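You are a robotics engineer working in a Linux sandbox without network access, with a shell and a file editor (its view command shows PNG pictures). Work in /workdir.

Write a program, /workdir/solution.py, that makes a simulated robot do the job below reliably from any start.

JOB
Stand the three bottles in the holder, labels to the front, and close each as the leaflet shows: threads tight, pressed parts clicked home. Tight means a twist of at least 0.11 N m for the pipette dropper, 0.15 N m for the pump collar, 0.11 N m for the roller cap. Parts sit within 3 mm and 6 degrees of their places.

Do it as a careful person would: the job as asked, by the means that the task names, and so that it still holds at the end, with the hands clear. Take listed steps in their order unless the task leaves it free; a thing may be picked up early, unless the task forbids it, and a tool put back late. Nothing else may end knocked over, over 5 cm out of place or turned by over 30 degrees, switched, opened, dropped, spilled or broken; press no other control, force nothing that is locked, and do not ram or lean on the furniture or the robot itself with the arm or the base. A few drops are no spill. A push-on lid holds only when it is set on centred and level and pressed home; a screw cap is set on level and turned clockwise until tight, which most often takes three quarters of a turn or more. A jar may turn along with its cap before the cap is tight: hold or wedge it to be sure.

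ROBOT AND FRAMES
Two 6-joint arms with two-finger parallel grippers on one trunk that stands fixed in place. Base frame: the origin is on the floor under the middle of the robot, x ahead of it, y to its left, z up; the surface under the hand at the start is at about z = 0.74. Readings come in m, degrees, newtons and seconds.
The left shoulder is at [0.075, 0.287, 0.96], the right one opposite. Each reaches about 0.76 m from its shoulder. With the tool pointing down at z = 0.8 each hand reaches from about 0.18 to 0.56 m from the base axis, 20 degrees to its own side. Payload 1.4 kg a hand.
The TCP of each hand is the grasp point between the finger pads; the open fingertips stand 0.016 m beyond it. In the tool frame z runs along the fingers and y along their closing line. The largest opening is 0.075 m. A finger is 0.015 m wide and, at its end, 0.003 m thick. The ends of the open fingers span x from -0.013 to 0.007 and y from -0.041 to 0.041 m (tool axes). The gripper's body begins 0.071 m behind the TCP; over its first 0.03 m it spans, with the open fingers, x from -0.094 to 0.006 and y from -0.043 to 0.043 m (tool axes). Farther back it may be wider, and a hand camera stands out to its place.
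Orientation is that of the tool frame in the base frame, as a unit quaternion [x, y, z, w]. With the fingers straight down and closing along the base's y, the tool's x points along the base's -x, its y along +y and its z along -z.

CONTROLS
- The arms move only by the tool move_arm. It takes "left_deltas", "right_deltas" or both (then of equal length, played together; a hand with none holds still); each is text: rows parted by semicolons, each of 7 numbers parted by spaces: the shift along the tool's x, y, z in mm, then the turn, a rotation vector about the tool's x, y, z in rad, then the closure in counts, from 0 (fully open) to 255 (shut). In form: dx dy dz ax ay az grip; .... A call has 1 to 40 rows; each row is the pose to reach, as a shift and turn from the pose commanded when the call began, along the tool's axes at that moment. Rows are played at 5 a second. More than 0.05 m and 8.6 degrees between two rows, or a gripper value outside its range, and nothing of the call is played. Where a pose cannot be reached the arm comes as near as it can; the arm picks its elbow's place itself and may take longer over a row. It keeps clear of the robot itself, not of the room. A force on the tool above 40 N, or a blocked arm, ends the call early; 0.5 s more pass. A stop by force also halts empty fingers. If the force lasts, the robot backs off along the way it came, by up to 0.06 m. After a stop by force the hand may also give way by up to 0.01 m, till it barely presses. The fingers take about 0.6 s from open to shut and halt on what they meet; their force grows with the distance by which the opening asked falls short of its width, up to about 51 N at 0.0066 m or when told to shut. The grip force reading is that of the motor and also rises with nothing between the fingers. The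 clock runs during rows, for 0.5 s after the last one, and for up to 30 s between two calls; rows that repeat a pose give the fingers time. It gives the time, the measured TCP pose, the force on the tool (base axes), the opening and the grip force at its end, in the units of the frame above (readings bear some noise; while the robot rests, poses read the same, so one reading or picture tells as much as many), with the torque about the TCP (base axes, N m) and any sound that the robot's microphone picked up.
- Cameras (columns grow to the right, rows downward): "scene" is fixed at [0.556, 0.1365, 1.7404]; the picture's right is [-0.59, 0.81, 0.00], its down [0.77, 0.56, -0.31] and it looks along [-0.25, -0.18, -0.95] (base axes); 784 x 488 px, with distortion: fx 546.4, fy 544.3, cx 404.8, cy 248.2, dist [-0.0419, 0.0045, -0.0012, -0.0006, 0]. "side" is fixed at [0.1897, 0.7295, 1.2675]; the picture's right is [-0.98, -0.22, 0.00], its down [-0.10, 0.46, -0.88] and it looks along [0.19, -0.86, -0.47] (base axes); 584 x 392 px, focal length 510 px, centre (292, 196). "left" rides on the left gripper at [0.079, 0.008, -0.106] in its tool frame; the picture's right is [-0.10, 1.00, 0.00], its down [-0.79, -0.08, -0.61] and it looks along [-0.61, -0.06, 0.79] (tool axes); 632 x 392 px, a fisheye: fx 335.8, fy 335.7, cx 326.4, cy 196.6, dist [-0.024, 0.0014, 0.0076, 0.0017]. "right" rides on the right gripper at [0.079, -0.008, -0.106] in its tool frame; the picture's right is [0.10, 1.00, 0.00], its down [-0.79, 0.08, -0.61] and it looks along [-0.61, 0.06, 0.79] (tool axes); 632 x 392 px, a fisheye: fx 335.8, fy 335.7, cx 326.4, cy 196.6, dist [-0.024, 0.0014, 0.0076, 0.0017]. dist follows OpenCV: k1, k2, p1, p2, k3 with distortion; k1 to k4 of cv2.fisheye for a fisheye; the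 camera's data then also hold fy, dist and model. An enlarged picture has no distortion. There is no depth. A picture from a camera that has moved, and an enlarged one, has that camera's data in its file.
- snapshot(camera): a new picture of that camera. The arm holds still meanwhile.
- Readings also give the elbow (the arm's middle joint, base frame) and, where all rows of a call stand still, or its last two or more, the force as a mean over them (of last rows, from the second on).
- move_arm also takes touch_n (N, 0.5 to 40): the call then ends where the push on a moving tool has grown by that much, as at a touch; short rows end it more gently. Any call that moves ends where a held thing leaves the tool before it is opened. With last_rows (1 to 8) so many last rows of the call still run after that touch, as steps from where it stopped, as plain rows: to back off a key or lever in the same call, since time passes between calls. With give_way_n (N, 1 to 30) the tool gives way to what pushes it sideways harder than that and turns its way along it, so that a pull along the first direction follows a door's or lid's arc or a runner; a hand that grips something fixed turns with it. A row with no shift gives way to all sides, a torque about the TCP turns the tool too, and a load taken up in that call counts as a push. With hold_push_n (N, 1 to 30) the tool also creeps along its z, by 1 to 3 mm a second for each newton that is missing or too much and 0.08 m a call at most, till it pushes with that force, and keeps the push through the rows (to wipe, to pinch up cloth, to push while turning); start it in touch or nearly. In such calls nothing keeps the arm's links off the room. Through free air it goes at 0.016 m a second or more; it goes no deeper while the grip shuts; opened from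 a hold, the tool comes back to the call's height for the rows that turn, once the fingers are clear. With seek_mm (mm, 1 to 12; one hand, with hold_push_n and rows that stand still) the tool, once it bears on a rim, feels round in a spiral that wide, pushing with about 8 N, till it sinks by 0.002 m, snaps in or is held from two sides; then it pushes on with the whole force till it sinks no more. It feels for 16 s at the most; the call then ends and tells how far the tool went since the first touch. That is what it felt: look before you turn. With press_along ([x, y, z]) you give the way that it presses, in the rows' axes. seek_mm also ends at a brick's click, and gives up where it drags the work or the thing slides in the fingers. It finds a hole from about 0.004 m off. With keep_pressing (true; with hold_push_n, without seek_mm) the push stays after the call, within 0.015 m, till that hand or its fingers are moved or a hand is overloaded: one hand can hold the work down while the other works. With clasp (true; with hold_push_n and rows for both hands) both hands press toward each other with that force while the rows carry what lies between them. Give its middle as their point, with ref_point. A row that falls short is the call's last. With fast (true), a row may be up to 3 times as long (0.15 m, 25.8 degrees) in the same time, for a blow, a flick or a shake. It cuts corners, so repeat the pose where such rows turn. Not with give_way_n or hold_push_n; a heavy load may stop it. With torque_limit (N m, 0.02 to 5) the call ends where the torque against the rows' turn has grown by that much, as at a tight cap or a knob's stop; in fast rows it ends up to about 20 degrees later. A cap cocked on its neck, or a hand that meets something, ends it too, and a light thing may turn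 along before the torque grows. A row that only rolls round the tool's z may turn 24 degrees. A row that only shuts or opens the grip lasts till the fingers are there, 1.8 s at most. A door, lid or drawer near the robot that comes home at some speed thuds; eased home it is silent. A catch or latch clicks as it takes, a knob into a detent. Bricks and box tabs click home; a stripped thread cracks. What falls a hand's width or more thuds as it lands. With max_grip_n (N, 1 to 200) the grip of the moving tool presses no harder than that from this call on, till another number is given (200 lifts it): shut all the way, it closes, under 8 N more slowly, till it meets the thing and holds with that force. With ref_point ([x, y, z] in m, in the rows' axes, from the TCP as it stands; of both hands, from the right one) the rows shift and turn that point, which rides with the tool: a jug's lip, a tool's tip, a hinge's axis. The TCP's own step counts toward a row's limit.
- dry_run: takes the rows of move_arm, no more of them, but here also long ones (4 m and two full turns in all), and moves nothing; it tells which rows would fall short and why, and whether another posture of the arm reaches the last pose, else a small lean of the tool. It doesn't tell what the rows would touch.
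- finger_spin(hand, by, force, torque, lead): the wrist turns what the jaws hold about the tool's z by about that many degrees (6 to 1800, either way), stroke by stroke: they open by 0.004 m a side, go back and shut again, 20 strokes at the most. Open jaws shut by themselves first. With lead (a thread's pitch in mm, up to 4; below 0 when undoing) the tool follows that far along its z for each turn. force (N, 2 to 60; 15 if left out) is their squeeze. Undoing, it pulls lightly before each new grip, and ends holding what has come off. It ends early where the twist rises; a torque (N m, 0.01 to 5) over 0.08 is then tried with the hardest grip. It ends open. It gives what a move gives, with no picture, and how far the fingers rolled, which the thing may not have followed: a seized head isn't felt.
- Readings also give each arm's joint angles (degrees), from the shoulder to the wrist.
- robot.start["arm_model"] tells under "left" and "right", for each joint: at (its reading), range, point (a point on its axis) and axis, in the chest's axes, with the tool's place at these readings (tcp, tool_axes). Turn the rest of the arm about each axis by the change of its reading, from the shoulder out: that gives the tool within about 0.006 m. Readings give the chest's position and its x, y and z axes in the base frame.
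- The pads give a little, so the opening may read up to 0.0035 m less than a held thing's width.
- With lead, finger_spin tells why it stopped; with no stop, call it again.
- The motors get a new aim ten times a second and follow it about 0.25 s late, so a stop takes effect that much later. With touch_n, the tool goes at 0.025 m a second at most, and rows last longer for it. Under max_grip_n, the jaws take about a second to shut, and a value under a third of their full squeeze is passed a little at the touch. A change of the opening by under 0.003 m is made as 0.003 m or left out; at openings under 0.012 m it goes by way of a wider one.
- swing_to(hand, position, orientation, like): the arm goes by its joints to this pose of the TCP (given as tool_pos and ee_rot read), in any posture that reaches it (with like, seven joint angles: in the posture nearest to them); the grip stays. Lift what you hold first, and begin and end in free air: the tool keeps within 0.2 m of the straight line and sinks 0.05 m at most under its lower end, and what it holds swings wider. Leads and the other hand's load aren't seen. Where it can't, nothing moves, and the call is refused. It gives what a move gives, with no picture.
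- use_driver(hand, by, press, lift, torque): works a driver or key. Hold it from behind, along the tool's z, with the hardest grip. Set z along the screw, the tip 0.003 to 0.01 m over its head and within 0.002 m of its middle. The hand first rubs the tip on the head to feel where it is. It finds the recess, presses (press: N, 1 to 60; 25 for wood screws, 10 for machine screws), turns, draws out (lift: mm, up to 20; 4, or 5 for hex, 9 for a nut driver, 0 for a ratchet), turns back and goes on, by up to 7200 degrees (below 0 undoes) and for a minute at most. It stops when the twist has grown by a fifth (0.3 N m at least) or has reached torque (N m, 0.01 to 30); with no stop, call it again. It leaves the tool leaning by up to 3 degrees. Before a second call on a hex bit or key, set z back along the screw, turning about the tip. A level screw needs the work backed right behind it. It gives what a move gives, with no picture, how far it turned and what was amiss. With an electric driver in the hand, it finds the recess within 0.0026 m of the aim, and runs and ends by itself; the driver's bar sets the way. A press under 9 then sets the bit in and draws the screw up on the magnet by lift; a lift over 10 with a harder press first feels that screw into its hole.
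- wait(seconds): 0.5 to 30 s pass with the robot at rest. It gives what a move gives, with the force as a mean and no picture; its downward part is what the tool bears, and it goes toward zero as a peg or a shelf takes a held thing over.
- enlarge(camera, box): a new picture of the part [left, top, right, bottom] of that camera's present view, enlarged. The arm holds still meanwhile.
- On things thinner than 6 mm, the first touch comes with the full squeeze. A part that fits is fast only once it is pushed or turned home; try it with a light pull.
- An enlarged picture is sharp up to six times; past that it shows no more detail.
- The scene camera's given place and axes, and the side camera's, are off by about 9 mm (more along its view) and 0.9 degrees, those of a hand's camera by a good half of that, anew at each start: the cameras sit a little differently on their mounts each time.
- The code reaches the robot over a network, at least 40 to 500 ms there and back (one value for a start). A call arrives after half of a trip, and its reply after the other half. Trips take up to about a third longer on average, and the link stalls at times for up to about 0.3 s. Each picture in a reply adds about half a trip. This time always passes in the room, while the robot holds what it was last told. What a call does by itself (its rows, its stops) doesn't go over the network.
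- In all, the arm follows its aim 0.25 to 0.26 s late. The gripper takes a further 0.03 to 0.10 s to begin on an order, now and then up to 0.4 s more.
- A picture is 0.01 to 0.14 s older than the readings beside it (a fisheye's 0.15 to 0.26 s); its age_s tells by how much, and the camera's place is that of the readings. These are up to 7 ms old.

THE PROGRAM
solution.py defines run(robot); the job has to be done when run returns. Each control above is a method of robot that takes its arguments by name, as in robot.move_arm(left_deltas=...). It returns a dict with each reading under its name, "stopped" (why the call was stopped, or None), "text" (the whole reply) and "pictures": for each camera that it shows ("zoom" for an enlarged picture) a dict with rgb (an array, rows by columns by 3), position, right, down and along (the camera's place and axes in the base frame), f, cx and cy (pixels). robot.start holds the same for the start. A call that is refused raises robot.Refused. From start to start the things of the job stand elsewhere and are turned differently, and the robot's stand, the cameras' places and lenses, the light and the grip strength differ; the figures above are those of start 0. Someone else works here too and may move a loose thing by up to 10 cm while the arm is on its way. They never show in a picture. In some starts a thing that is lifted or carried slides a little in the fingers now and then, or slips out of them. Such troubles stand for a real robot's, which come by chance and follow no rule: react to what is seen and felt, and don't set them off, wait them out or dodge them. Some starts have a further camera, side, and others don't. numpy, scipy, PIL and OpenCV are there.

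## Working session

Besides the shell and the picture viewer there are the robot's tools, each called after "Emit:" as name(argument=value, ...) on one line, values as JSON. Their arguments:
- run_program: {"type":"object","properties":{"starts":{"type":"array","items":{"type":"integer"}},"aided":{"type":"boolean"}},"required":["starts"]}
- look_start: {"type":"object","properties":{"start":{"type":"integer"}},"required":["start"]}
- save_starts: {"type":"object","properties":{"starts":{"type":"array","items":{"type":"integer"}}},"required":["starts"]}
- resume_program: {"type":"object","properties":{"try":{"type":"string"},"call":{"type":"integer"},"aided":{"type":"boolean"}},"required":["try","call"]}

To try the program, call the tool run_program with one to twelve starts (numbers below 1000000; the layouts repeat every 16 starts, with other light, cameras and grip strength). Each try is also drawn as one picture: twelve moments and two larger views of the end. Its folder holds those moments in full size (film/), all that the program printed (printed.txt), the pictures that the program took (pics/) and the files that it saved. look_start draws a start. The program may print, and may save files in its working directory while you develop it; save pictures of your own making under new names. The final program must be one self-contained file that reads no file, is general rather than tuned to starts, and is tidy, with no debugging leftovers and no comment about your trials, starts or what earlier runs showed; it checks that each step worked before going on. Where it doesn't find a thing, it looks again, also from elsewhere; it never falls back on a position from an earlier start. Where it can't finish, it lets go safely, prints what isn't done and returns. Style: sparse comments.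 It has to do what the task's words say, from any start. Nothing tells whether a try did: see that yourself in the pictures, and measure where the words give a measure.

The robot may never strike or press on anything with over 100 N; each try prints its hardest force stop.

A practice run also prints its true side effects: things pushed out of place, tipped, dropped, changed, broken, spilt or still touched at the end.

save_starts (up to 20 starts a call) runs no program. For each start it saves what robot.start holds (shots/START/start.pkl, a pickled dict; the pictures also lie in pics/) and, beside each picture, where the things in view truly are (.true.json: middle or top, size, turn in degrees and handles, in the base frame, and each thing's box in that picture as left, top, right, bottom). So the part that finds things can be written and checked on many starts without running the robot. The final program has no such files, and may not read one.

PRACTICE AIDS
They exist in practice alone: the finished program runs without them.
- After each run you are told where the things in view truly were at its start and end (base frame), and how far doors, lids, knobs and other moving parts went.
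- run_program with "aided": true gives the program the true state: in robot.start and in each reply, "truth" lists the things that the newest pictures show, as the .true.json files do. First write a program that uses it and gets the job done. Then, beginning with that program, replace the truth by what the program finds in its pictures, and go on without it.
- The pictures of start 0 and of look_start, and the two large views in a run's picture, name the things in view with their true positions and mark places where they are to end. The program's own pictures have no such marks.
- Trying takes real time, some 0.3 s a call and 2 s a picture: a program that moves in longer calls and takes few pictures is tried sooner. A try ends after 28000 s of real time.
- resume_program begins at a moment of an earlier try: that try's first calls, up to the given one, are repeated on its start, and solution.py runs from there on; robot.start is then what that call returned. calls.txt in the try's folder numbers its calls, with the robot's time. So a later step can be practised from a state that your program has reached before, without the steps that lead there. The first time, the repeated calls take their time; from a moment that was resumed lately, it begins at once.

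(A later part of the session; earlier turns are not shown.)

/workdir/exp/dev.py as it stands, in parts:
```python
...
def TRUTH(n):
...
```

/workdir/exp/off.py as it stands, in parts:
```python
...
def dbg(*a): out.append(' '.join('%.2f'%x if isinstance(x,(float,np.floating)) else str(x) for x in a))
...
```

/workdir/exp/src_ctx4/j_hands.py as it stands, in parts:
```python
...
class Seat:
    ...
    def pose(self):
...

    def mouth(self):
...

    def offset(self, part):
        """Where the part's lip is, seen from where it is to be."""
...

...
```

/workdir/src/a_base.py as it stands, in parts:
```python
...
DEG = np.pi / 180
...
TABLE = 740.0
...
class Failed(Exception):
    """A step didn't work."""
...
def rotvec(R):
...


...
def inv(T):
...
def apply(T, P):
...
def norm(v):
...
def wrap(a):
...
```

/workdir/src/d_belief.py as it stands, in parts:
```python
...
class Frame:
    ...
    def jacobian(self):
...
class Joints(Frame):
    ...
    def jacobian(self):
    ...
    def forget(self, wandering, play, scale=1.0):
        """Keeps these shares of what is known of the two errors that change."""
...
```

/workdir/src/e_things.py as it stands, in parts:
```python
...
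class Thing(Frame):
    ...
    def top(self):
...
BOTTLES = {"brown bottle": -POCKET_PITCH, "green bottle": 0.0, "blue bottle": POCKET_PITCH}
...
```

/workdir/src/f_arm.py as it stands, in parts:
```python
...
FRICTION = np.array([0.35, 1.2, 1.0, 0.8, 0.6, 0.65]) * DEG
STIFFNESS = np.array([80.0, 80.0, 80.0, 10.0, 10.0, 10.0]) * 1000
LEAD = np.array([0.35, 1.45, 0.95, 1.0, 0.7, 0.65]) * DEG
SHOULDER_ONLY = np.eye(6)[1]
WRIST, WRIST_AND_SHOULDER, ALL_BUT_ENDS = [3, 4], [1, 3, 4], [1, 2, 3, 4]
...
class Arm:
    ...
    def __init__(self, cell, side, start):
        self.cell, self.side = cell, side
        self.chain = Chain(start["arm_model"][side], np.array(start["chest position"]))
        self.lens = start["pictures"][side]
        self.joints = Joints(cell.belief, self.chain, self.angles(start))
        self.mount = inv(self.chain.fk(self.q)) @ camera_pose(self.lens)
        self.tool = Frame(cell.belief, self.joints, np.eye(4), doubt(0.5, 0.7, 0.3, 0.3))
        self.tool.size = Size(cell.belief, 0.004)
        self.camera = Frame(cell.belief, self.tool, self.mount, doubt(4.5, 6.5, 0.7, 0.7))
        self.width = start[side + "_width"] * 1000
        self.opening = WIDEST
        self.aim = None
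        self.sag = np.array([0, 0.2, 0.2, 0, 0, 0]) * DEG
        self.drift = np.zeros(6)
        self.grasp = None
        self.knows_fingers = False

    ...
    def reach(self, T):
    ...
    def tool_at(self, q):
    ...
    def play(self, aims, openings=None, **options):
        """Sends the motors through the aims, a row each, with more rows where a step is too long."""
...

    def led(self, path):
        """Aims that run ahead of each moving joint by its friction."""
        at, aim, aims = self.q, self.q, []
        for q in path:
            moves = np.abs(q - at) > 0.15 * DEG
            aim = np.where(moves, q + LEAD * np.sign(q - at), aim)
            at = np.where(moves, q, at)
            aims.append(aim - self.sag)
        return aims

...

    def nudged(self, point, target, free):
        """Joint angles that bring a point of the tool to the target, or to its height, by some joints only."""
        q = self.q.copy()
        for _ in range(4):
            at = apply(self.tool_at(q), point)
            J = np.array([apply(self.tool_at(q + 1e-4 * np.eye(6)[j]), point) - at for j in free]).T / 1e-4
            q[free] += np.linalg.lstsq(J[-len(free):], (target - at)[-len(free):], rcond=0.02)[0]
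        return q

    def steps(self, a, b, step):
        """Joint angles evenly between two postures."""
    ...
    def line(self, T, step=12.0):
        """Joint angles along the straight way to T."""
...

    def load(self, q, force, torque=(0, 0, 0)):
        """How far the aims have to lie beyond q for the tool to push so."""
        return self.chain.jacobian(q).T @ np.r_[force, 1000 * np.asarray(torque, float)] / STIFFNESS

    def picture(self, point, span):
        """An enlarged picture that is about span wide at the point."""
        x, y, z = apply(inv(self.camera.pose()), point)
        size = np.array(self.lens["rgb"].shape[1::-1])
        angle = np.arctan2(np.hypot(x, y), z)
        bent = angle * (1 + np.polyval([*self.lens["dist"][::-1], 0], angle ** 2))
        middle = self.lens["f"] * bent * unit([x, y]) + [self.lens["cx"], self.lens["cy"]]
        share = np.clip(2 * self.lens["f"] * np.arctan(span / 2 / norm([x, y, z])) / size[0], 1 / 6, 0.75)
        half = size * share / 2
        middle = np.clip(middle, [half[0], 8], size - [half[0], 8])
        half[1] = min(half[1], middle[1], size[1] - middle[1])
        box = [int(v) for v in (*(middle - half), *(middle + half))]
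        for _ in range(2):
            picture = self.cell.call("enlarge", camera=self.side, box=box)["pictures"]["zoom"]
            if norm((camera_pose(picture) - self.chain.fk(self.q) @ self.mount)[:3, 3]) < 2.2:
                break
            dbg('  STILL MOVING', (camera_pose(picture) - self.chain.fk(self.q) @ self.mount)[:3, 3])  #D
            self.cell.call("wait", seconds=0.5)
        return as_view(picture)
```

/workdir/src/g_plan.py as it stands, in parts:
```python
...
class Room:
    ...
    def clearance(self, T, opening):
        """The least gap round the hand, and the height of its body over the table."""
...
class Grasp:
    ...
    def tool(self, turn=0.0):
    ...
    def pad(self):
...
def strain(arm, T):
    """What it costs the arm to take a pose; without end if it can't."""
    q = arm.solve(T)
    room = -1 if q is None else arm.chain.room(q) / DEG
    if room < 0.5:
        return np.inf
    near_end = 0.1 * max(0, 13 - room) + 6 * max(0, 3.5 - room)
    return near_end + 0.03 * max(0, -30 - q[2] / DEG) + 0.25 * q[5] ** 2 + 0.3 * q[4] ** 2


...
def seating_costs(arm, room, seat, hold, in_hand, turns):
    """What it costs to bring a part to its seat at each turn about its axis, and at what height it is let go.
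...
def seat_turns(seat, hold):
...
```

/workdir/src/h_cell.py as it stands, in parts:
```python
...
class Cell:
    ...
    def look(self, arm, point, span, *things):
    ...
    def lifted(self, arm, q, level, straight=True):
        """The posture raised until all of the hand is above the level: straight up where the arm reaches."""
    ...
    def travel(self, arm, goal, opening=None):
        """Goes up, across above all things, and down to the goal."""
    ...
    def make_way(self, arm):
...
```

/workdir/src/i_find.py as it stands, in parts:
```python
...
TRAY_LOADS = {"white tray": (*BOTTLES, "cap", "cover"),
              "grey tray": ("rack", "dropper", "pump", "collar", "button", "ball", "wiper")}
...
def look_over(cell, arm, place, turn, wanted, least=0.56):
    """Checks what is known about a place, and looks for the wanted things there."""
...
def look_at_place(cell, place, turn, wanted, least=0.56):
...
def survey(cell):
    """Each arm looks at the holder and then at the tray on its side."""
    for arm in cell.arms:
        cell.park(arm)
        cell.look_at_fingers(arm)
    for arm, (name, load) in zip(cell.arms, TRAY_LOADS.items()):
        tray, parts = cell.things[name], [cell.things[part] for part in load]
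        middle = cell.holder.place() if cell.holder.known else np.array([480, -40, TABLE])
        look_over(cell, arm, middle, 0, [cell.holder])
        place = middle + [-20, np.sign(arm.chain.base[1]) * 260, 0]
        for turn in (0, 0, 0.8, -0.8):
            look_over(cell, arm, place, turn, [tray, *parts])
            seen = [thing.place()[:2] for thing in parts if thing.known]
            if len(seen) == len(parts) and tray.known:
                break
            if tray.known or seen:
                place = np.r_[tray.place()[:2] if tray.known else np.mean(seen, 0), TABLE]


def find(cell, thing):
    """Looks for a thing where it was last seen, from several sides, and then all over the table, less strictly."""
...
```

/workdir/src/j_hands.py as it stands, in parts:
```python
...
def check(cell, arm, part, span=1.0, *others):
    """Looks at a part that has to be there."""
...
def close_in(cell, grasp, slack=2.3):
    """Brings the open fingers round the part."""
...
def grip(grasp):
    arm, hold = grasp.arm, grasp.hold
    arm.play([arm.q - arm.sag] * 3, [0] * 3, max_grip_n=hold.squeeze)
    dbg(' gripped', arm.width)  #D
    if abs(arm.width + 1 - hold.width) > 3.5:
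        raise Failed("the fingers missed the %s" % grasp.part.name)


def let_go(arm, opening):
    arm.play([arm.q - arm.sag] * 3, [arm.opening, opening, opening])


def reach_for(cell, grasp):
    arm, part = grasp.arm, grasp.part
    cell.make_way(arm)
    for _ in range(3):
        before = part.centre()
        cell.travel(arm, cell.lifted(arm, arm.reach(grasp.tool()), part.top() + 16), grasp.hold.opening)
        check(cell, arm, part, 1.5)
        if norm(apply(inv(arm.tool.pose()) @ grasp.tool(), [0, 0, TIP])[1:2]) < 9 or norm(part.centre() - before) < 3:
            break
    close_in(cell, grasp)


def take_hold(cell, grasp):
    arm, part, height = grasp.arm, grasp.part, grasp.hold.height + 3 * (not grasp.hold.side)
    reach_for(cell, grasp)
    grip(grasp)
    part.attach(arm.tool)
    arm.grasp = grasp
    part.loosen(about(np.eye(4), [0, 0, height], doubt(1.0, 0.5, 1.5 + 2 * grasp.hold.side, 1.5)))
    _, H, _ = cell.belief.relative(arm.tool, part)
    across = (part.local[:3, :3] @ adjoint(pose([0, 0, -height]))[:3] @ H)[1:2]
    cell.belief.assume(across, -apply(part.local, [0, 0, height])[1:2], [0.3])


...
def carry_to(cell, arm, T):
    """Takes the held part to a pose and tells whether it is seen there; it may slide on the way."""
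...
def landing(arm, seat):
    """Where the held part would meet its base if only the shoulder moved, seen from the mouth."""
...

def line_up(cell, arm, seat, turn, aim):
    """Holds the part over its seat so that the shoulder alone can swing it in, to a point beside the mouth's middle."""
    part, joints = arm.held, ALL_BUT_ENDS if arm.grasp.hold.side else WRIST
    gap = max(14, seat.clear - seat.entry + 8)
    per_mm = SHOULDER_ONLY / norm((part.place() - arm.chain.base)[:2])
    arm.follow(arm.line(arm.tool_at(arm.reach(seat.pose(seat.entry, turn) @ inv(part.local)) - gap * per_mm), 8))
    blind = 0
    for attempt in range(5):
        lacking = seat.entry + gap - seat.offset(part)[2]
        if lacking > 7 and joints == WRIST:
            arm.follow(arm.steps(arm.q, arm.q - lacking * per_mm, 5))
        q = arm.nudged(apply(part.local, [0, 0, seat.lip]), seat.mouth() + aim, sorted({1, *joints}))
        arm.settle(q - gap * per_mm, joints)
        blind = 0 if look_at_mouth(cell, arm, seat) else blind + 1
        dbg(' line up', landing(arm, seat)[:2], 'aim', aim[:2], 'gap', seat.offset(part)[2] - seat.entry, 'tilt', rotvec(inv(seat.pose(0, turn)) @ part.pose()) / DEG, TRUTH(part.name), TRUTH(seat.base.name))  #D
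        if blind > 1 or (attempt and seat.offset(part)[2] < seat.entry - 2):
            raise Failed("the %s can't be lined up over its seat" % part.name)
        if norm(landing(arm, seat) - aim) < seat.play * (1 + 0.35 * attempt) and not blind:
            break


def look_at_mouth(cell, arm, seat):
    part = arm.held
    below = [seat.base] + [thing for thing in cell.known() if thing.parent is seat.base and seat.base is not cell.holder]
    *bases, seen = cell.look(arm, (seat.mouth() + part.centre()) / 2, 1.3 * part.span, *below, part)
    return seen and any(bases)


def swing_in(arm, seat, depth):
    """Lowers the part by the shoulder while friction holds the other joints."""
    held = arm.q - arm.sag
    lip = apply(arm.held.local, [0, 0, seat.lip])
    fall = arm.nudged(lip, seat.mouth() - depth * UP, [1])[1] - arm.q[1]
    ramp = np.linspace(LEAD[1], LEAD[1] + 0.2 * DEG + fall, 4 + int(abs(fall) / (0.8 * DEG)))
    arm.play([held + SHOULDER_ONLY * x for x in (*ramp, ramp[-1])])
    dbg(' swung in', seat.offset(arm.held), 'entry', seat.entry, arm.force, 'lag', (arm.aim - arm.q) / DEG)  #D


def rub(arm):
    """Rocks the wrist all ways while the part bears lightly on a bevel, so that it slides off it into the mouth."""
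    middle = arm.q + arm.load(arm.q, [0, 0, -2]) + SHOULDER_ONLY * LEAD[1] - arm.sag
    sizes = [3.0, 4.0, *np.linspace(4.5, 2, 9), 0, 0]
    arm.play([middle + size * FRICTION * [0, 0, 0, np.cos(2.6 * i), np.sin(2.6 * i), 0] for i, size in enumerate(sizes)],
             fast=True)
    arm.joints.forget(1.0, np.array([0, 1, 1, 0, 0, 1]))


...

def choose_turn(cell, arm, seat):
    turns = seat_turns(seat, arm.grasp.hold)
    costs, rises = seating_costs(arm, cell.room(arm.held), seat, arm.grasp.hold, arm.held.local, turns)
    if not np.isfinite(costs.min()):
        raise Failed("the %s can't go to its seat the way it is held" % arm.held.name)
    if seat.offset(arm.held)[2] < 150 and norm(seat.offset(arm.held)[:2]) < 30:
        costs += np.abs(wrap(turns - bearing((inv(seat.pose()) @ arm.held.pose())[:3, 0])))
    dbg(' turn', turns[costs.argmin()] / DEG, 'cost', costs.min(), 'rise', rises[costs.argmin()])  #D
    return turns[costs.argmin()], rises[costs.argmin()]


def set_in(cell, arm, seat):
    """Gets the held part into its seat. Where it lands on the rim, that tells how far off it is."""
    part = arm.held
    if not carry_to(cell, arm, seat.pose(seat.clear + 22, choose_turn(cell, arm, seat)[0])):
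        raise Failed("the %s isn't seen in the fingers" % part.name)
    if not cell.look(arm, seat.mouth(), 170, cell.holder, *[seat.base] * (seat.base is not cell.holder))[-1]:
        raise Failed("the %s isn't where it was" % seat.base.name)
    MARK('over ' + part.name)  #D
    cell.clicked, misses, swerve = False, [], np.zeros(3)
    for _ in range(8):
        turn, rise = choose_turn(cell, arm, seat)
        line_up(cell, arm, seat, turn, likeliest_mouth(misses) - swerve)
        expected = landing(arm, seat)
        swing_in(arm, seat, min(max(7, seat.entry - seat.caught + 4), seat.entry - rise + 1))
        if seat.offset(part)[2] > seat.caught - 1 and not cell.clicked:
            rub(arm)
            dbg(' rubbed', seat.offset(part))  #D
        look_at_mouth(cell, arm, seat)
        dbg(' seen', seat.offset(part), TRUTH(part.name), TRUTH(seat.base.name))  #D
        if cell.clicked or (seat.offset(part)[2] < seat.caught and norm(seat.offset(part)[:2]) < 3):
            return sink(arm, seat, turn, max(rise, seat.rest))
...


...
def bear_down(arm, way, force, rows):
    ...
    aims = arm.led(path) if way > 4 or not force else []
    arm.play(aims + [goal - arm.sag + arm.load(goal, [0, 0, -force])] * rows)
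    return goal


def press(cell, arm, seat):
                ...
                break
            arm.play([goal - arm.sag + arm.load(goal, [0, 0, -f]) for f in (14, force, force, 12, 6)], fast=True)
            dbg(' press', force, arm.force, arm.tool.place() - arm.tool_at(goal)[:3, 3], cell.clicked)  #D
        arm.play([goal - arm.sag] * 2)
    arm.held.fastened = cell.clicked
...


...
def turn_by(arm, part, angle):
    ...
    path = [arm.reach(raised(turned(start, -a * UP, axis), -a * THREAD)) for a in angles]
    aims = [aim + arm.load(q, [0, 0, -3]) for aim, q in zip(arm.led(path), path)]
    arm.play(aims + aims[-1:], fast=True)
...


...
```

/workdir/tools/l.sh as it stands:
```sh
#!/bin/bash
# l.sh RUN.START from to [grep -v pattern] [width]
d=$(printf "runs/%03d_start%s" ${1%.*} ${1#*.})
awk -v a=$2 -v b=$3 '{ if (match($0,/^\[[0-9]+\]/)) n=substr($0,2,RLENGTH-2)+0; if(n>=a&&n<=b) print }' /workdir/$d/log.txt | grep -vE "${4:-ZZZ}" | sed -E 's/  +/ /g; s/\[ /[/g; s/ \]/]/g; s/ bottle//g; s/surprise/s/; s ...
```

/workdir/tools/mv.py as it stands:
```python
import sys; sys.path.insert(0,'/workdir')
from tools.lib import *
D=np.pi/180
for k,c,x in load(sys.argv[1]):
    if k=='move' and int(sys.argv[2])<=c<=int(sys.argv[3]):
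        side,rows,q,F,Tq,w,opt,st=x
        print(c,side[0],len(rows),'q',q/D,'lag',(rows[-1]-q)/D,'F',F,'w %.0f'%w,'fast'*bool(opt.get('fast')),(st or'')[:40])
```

View /workdir/v/a.jpg

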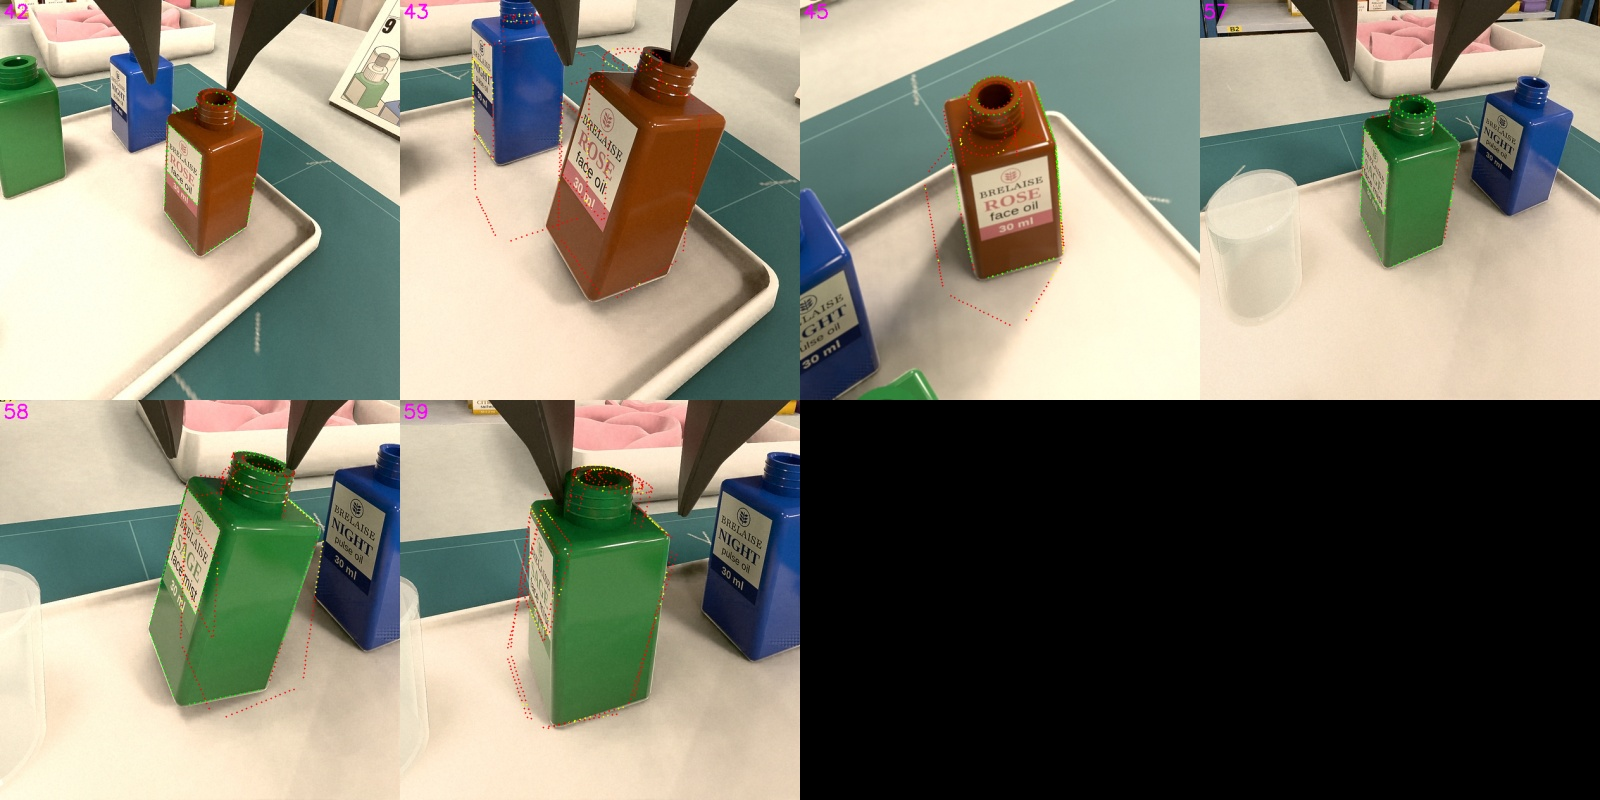

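```bash
cd /workdir && tools/l.sh 27.53 28 64 'pic |guesses|rivals|label|settle' 165 | grep -v "fit " | head -40; cat > /tmp/w.py <<'EOF'
import sys; sys.path.insert(0,'/workdir')
sys.argv=['x','27.49','27.50','27.53','27.56','27.57']
from tools.st import *
G={};src('a',g=G)
K=np.array([80,80,80,10,10,10.])*1000
A=[];B=[]
for r,c,side,kind,held,q,e in rows:
    if held=='-':continue
    st=[x for k,c,x in load(r) if k=='start'][0];s='left' if side=='l' else 'right'
    ch=G['Chain'](st['arm_model'][s],np.array(st['chest position']))
    l=ch.jacobian(q*D).T@np.r_[0,0,-1,0,0,0]/K/D
    A+=list(l[3:5]);B+=list(e[3:5])
A,B=np.array(A),np.array(B);w=A@B/(A@A);print('weight',w,'rms',B.std(),(B-w*A).std(),np.polyfit(A,B,1))
print(ch.low/D,ch.high/D)
EOF
python3 /tmp/w.py
```

```text
[29] close in [14.05 3.33 18.3] 23.067 seen
[32] close in [2.4 -0.68 0.78] 2.029 seen
[33] gripped 17.000
[35] ===== held brown t=73 real 125
[35] turn 0.000 cost 1.078 rise 0.000
[38] ===== over brown t=80 real 134
[38] turn 0.000 cost 1.434 rise 0.000
[41] line up [-1.36 2.5] aim [0. 0.] gap 5.088 tilt [-0.22 -0.38 -3.29] <brown [380 -173 780 854] y19 t1> <holder [441 -154 740 776] y21 t0>
[44] line up [-0.68 1.94] aim [0. 0.] gap 3.817 tilt [-0.3 -0.43 -3.25] <brown [380 -173 779 853] y19 t1> <holder [441 -154 740 776] y21 t0>
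[47] line up [-0.31 1.04] aim [0. 0.] gap 15.595 tilt [-1.49 -0.58 -3.25] <brown [382 -176 790 865] y19 t2> <holder [441 -154 740 776] y21 t0>
[49] line up [0.51 0.62] aim [0. 0.] gap 15.994 tilt [-1.67 -0.63 -3.22] <brown [383 -177 790 866] y19 t2> <holder [441 -154 740 776] y21 t0>
[50] swung in [-0.5 0.92 20.88] entry 22.000 [-1.4 3. 2.4] lag [0.04 2.29 -0.42 0.07 0.18 0.01]
[51] rubbed [-1.72 0.91 20.2]
[52] seen [-0.35 0.3 21.11] <brown [380 -174 774 849] y18 t0> <holder [441 -154 740 776] y21 t0>
[52] resting [-0.69 0.16] expected [0.51 0.62]
[52] TROUBLE the brown can't go to its seat the way it is held
[60] left brown [283.28 -170.74 746.85] [-0.35 -0.66 -41.44] <brown [289 -169 740 814] y-42 t0>
[63] ===== brown t=123 real 191
[63] PLAN direct brown 0.230 here 0.016 there 0.016
[63] PLAN brown 0.230 right h 66 lean 8.000 spin 40.000 via None
weight 0.9539824247329858 rms 0.2790033524297374 0.16375320664560192 [0.9  0.03]
[-173.  -88.  -88. -178.  -88. -118.] [148. 118.  85.  -2.  88. 118.]
```

```bash
cd /workdir && tools/l.sh 27.53 35 53 'guesses|rivals|label|settle|line up' 150; python3 tools/mv.py 27.53 36 51; cat exp/planchk.py | head -20
```

```text
[35] pic 20 f 720
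[35] fit brown sup 0.80 weak 0.53 n 280 s 0.8 [-0.43 -0.42 0.24 -0.24 0.2 0.16]
[35] ===== held brown t=73 real 125
[35] turn 0.000 cost 1.078 rise 0.000
[37] pic 21 f 717
[37] fit brown sup 0.71 weak 0.45 n 282 s 2.5 [-0.84 0.76 -0.21 0.61 0.59 -2.06]
[38] pic 22 f 625
[38] fit holder SLIP sup 0.87 weak 0.71 n 703 s 2.3 [-1.74 -3.43 8.04 -1. 0.24 0.74]
[38] ===== over brown t=80 real 134
[38] turn 0.000 cost 1.434 rise 0.000
[41] pic 23 f 576
[41] fit holder sup 0.86 weak 0.66 n 629 s 2.1 [-1.74 -0.63 1.92 -0.22 0.1 0.12]
[41] fit brown SLIP sup 0.73 weak 0.53 n 228 s 0.5 [-0.32 -0.25 0.2 -0.33 -0.01 -3.08]
[44] pic 24 f 570
[44] fit holder sup 0.87 weak 0.68 n 626 s 0.6 [0.13 0.42 0.02 0.04 0.06 0.03]
[44] fit brown sup 0.72 weak 0.49 n 223 s 0.3 [0. 0.04 -0.01 0.02 0.01 0.02]
[47] pic 25 f 578
[47] fit holder sup 0.87 weak 0.70 n 637 s 0.5 [-0.5 -0.45 -0.09 -0.03 0.04 -0.03]
[47] fit brown sup 0.69 weak 0.47 n 228 s 0.5 [-0.03 0.03 -0.03 0.02 0.05 -0.01]
[49] pic 26 f 578
[49] fit holder sup 0.86 weak 0.65 n 644 s 0.6 [0.43 0.02 0.12 -0.01 0.02 0.06]
[49] fit brown sup 0.68 weak 0.51 n 228 s 0.4 [-0.02 0.03 -0.02 0.01 0.03 -0.02]
[50] swung in [-0.5 0.92 20.88] entry 22.000 [-1.4 3. 2.4] lag [0.04 2.29 -0.42 0.07 0.18 0.01]
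[51] rubbed [-1.72 0.91 20.2]
[52] pic 27 f 564
[52] fit holder sup 0.86 weak 0.63 n 627 s 1.2 [-1.49 0.63 -1.08 0.17 0.14 -0.12]
[52] fit brown sup 0.71 weak 0.52 n 223 s 0.9 [-0.03 0.08 -0.03 0.07 0.03 0.02]
[52] seen [-0.35 0.3 21.11] <brown [380 -174 774 849] y18 t0> <holder [441 -154 740 776] y21 t0>
[52] resting [-0.69 0.16] expected [0.51 0.62]
[52] TROUBLE the brown can't go to its seat the way it is held
36 l 27 q [-62.56  61.29 -52.3  -33.3   27.8   49.27] lag [ 0.2   0.34  0.18 -1.35  0.93  0.37] F [-6.  12.2 -2.1] w 17  
39 l 2 q [-62.66  59.68 -47.58 -36.34  29.18  52.13] lag [ 0.1  -2.4   1.12 -1.77  1.    0.69] F [  6.2 -13.7  -0.4] w 17  
40 l 16 q [-62.68  59.67 -47.19 -36.47  29.8   52.2 ] lag [ 0.02 -0.19 -0.6  -0.4   0.39 -0.08] F [ 2.5 -2.9 -1.5] w 17 fast 
42 l 3 q [-62.71  59.53 -47.23 -36.45  29.81  52.2 ] lag [ 0.02 -2.41 -0.16 -0.01 -0.    0.  ] F [ 1.6 -5.3 -3.5] w 17  
43 l 16 q [-62.61  59.59 -46.71 -36.92  29.8   52.18] lag [-0.09 -0.26 -0.72 -0.21  0.31  0.02] F [-3.7  5.4 -2.4] w 17 fast 
45 l 3 q [-62.65  58.82 -46.87 -36.87  29.85  52.18] lag [ 0.04 -1.91 -0.04 -0.05 -0.05  0.01] F [  4.9 -11.8  -0.6] w 17  
46 l 16 q [-62.67  58.87 -47.61 -36.55  29.8   52.21] lag [ 0.02 -0.25  0.54 -0.84  0.27 -0.03] F [ 1.3 -2.7 -0.8] w 17 fast 
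48 l 16 q [-62.58  58.82 -47.54 -36.75  29.87  52.19] lag [-0.1  -0.15 -0.27 -0.37  0.22  0.01] F [-2.6  6.6 -3.2] w 17 fast 
50 l 8 q [-62.61  60.49 -47.32 -36.82  29.69  52.19] lag [ 0.04  2.29 -0.42  0.07  0.18  0.01] F [-1.4  3.   2.4] w 17  
51 l 13 q [-62.73  60.56 -47.32 -36.8   29.6   52.2 ] lag [ 0.12  1.98  0.26  0.78 -0.46 -0.03] F [-6.  14.1  0.1] w 17 fast 
exec(open('/workdir/exp/off.py').read())
DROP={3:(-.71,.70,0),8:(-.89,.46,0),12:(.42,-.9,0),15:(.54,-.81,-.22)}
def fake(st):
    class R: start=pickle.load(open(f'/workdir/shots/{st}/start.pkl','rb'))
    c=Cell(R);DBG['truth']={}
    for s in (st,st+16,st+32):
      for f in glob.glob(f'/workdir/shots/{s}/pics/*.true.json'):
        j=json.load(open(f))
        for t in (j if isinstance(j,list) else j['things']):
            if t['name'] in NAMES: DBG['truth'].setdefault(NAMES[t['name']],t)
    from_truth(c);th=c.things;g=th['grey tray'];g.known=True;g.local=th['rack'].local@pose([0,-72,0]);th['pump'].attach(th['rack'])
    if st in DROP:
        z=unit(DROP[st]);x=unit(np.cross(UP,z));th['dropper'].local=pose(np.array(DBG['truth']['dropper']['centre'])*1000,np.c_[x,np.cross(z,x),z])@pose([0,0,-49.5])
    if st==15: th['wiper'].local=pose([476,-166,751],rot_z(-161*DEG)@rot([0,71*DEG,0]))@pose([0,0,-6.6])
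    return c
def f(l): return l[5:].replace('None','').replace('array','').replace('np.float64','')
for st in map(int,sys.argv[2:]):
    c=fake(st);th=c.things;print('--',st,[n for n in th if not th[n].known]);t0=time.time();line=[]
    for n in(*BOTTLES,*CLOSURES):
        p=th[n];seat=c.seats[n]
```

```bash
cd /workdir && cat > /tmp/e3.py <<'EOF'
import sys; sys.path.insert(0,'/workdir')
from tools.ed import *
# arm
sub('src/f_arm.py',"SHOULDER_ONLY = np.eye","SAG = np.array([0, 0.2, 0.2, 0, 0, 0]) * DEG\nBOTTLE_WEIGHT = 0.9\nSHOULDER_ONLY = np.eye")
sub('src/f_arm.py',"        self.sag = np.array([0, 0.2, 0.2, 0, 0, 0]) * DEG\n","")
cut('src/f_arm.py','    def led(self','    def nudged','''    def aim_for(self, q, push=0.0):
        """The aim that holds the joints at q, with what the hand carries, and makes the tool push down so."""
        weight = BOTTLE_WEIGHT if self.held and self.held.name in BOTTLES else 0.0
        return q - SAG + self.chain.jacobian(q)[2] * (weight - push) / STIFFNESS

    def led(self, path, push=0.0):
        """Aims that run ahead of each moving joint by its friction."""
        at, aim, aims = self.q, self.q, []
        for q in path:
            moves = np.abs(q - at) > 0.15 * DEG
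            aim = np.where(moves, q + LEAD * np.sign(q - at), aim)
            at = np.where(moves, q, at)
            aims.append(self.aim_for(aim, push))
        return aims

    def follow(self, path):
        aims, self.drift = self.led(path), np.zeros(6)
        if aims:
            self.play(aims + aims[-1:])

    def settle(self, q, joints):
        """Rocks some joints about q less and less, so that they stop amid their dead bands; the others stay."""
        rocked = np.isin(np.arange(6), joints)
        rocking = rocked * FRICTION * [0, 1, -1, -1, 1, 0]
        sizes = np.linspace(3.2, 1.05, 14) if joints == WRIST else np.linspace(3.8, 1.3, 20)
        middle = self.aim_for(np.where(rocked, q, self.q)) - self.drift
        self.play([middle + size * (-1) ** i * rocking for i, size in enumerate([*sizes, 0, 0])], fast=True)
        self.joints.forget(1.0, np.array([0, 1, 1, 0, 0, 1]), 0.4)
        if joints == WRIST:
            self.drift += 0.5 * np.clip(self.q - q, -0.7 * DEG, 0.7 * DEG) * rocked
        dbg('  settle', joints, (self.q - q) / DEG)  #D

''')
cut('src/f_arm.py','    def load(self','    def picture','')
# hands
f='src/j_hands.py'
sub(f,"arm.play([arm.q - arm.sag] * 3, [0] * 3","arm.play([arm.aim_for(arm.q)] * 3, [0] * 3")
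sub(f,"arm.play([arm.q - arm.sag] * 3, [arm.opening","arm.play([arm.aim_for(arm.q)] * 3, [arm.opening")
sub(f,"held = arm.q - arm.sag","held = arm.aim_for(arm.q)")
sub(f,"arm.q + arm.load(arm.q, [0, 0, -2]) + SHOULDER_ONLY * LEAD[1] - arm.sag","arm.aim_for(arm.q, 2) + SHOULDER_ONLY * LEAD[1]")
sub(f,"[goal - arm.sag + arm.load(goal, [0, 0, -force])]","[arm.aim_for(goal, force)]")
sub(f,"[goal - arm.sag + arm.load(goal, [0, 0, -f]) for f","[arm.aim_for(goal, f) for f")
sub(f,"arm.play([goal - arm.sag] * 2)","arm.play([arm.aim_for(goal)] * 2)")
sub(f,"aims = [aim + arm.load(q, [0, 0, -3]) for aim, q in zip(arm.led(path), path)]","aims = arm.led(path, 3)")
cut(f,'def reach_for(','def take_hold(','''def reach_for(cell, grasp):
    """Takes the hand over the part, as wide open as there is room for, and goes down once it is in line."""
    arm, part, room = grasp.arm, grasp.part, cell.room(grasp.part)
    openings = grasp.hold.opening + np.array([0, 6, 12])
    gaps = np.array([room.clearance(grasp.tool(), opening)[0] for opening in openings])
    opening = openings[gaps >= min(9, gaps[0])].max()
    cell.make_way(arm)
    for attempt in range(4):
        hover = cell.lifted(arm, arm.reach(grasp.tool()), part.top() + 16)
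        if attempt:
            arm.follow(arm.steps(arm.q, hover, 8))
        else:
            cell.travel(arm, hover, opening)
        check(cell, arm, part, 1.5)
        dbg(' hover', apply(inv(arm.tool.pose()), grasp.pad()), 'opening', opening)  #D
        if abs(apply(inv(arm.tool.pose()), grasp.pad())[1]) < (opening - grasp.hold.width) / 2 - 4 + attempt / 2:
            break
    close_in(cell, grasp)


''')
cut(f,'def line_up(','def look_at_mouth(','''def line_up(cell, arm, seat, turn, aim):
    """Holds the part over its seat so that the shoulder alone can swing it in, to a point beside the mouth's middle."""
    part, joints = arm.held, ALL_BUT_ENDS if arm.grasp.hold.side else WRIST
    gap = max(14, seat.clear - seat.entry + 8)
    per_mm = SHOULDER_ONLY / norm((part.place() - arm.chain.base)[:2])
    blind, square = 0, False
    for attempt in range(6):
        if not square:
            arm.follow(arm.line(arm.tool_at(arm.reach(seat.pose(seat.entry, turn) @ inv(part.local)) - gap * per_mm), 8))
        lacking = seat.entry + gap - seat.offset(part)[2]
        if lacking > 7 and joints == WRIST:
            arm.follow(arm.steps(arm.q, arm.q - (lacking + 3) * per_mm, 5))
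        q = arm.nudged(apply(part.local, [0, 0, seat.lip]), seat.mouth() + aim, sorted({1, *joints}))
        arm.settle(q - gap * per_mm, joints)
        blind = 0 if look_at_mouth(cell, arm, seat) else blind + 1
        dbg(' line up', landing(arm, seat)[:2], 'aim', aim[:2], 'gap', seat.offset(part)[2] - seat.entry, 'tilt', rotvec(inv(seat.pose(0, turn)) @ part.pose()) / DEG, TRUTH(part.name), TRUTH(seat.base.name))  #D
        if blind > 1 or (attempt and seat.offset(part)[2] < seat.entry - 2):
            raise Failed("the %s can't be lined up over its seat" % part.name)
        askew, leeway = rotvec(inv(seat.pose(0, turn)) @ part.pose()), 1 + 0.35 * attempt
        square = norm(askew[:2]) < 4.5 * DEG * leeway and abs(askew[2]) * seat.keyed < 1.4 * DEG * leeway
        if square and not blind and norm(landing(arm, seat) - aim) < seat.play * leeway:
            break


''')
cut(f,'def choose_turn(','    if not cell.look(arm, seat.mouth(), 170','''def choose_turn(cell, arm, seat, last=None):
    """The best turn of the held part about its axis at the seat, and the height at which it is let go."""
    turns = seat_turns(seat, arm.grasp.hold)
    costs, rises = seating_costs(arm, cell.room(arm.held), seat, arm.grasp.hold, arm.held.local, turns)
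    if last:
        costs += 2 * np.abs(wrap(turns - last[0]))
    dbg(' turn', turns[costs.argmin()] / DEG, 'cost', costs.min(), 'rise', rises[costs.argmin()])  #D
    if not (last or np.isfinite(costs.min())):
        raise Failed("the %s can't go to its seat the way it is held" % arm.held.name)
    return (turns[costs.argmin()], rises[costs.argmin()]) if np.isfinite(costs.min()) else last


def set_in(cell, arm, seat):
    """Gets the held part into its seat. Where it lands on the rim, that tells how far off it is."""
    part, way = arm.held, choose_turn(cell, arm, seat)
    if not carry_to(cell, arm, seat.pose(seat.clear + 22, way[0])):
        raise Failed("the %s isn't seen in the fingers" % part.name)
''')
sub(f,"        turn, rise = choose_turn(cell, arm, seat)\n","        turn, rise = way = choose_turn(cell, arm, seat, way)\n")
# plan
sub('src/g_plan.py',"    return near_end + 0.03 * max(0, -30 - q[2] / DEG) + 0.25","    stretch = np.interp(q[2] / DEG, [-62, -44, -30], [3.5, 0.5, 0])\n    return near_end + stretch + 0.25")
# survey
sub('src/i_find.py','''    for arm, (name, load) in zip(cell.arms, TRAY_LOADS.items()):
        tray, parts = cell.things[name], [cell.things[part] for part in load]
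        middle = cell.holder.place() if cell.holder.known else np.array([480, -40, TABLE])
        look_over(cell, arm, middle, 0, [cell.holder])
        place = middle + [-20''','''    for y in (-140, 0):
        if not cell.holder.known:
            look_at_place(cell, np.array([460, y, TABLE]), 0, [cell.holder])
    find(cell, cell.holder)
    for arm, (name, load) in list(zip(cell.arms, TRAY_LOADS.items()))[::-1]:
        tray, parts = cell.things[name], [cell.things[part] for part in load]
        look_over(cell, arm, cell.holder.place(), 0, [])
        place = cell.holder.place() + [-20''')
EOF
python3 /tmp/e3.py && grep -n "\.sag\|\.load(" src/*.py; python3 tools/mk.py exp/m3.py; cat exp/off.py | head -30
```

```text
import sys; sys.path.insert(0,'/workdir')
from tools.lib import *
import os,json,time
SRC=sorted(glob.glob('/workdir/src/*.py'))
for f in SRC: exec(compile(open(f).read(),f,'exec'),globals())
exec(open('/workdir/exp/dev.py').read().split("def MARK")[0])
out=[]
def dbg(*a): out.append(' '.join('%.2f'%x if isinstance(x,(float,np.floating)) else str(x) for x in a))
def dump(*a): pass
def MARK(*a): pass
RUNS=['16','17.0','17.3','17.20','17.5','17.23','17.8','17.28','17.9','17.26']
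def start_of(r):
    s=[x for k,c,x in load(r) if k=='start'][0]
    for p in s['pictures'].values(): p['rgb']=np.zeros((392,632,3),np.uint8)
    return s
def cell_at(r,p):
    class R: start=start_of(r)
    c=Cell(R);restore(c,pickle.loads(zlib.decompress(p['state'])));return c
def view_of(p,arm):
    return as_view(dict(p,rgb=p['rgb']))
```

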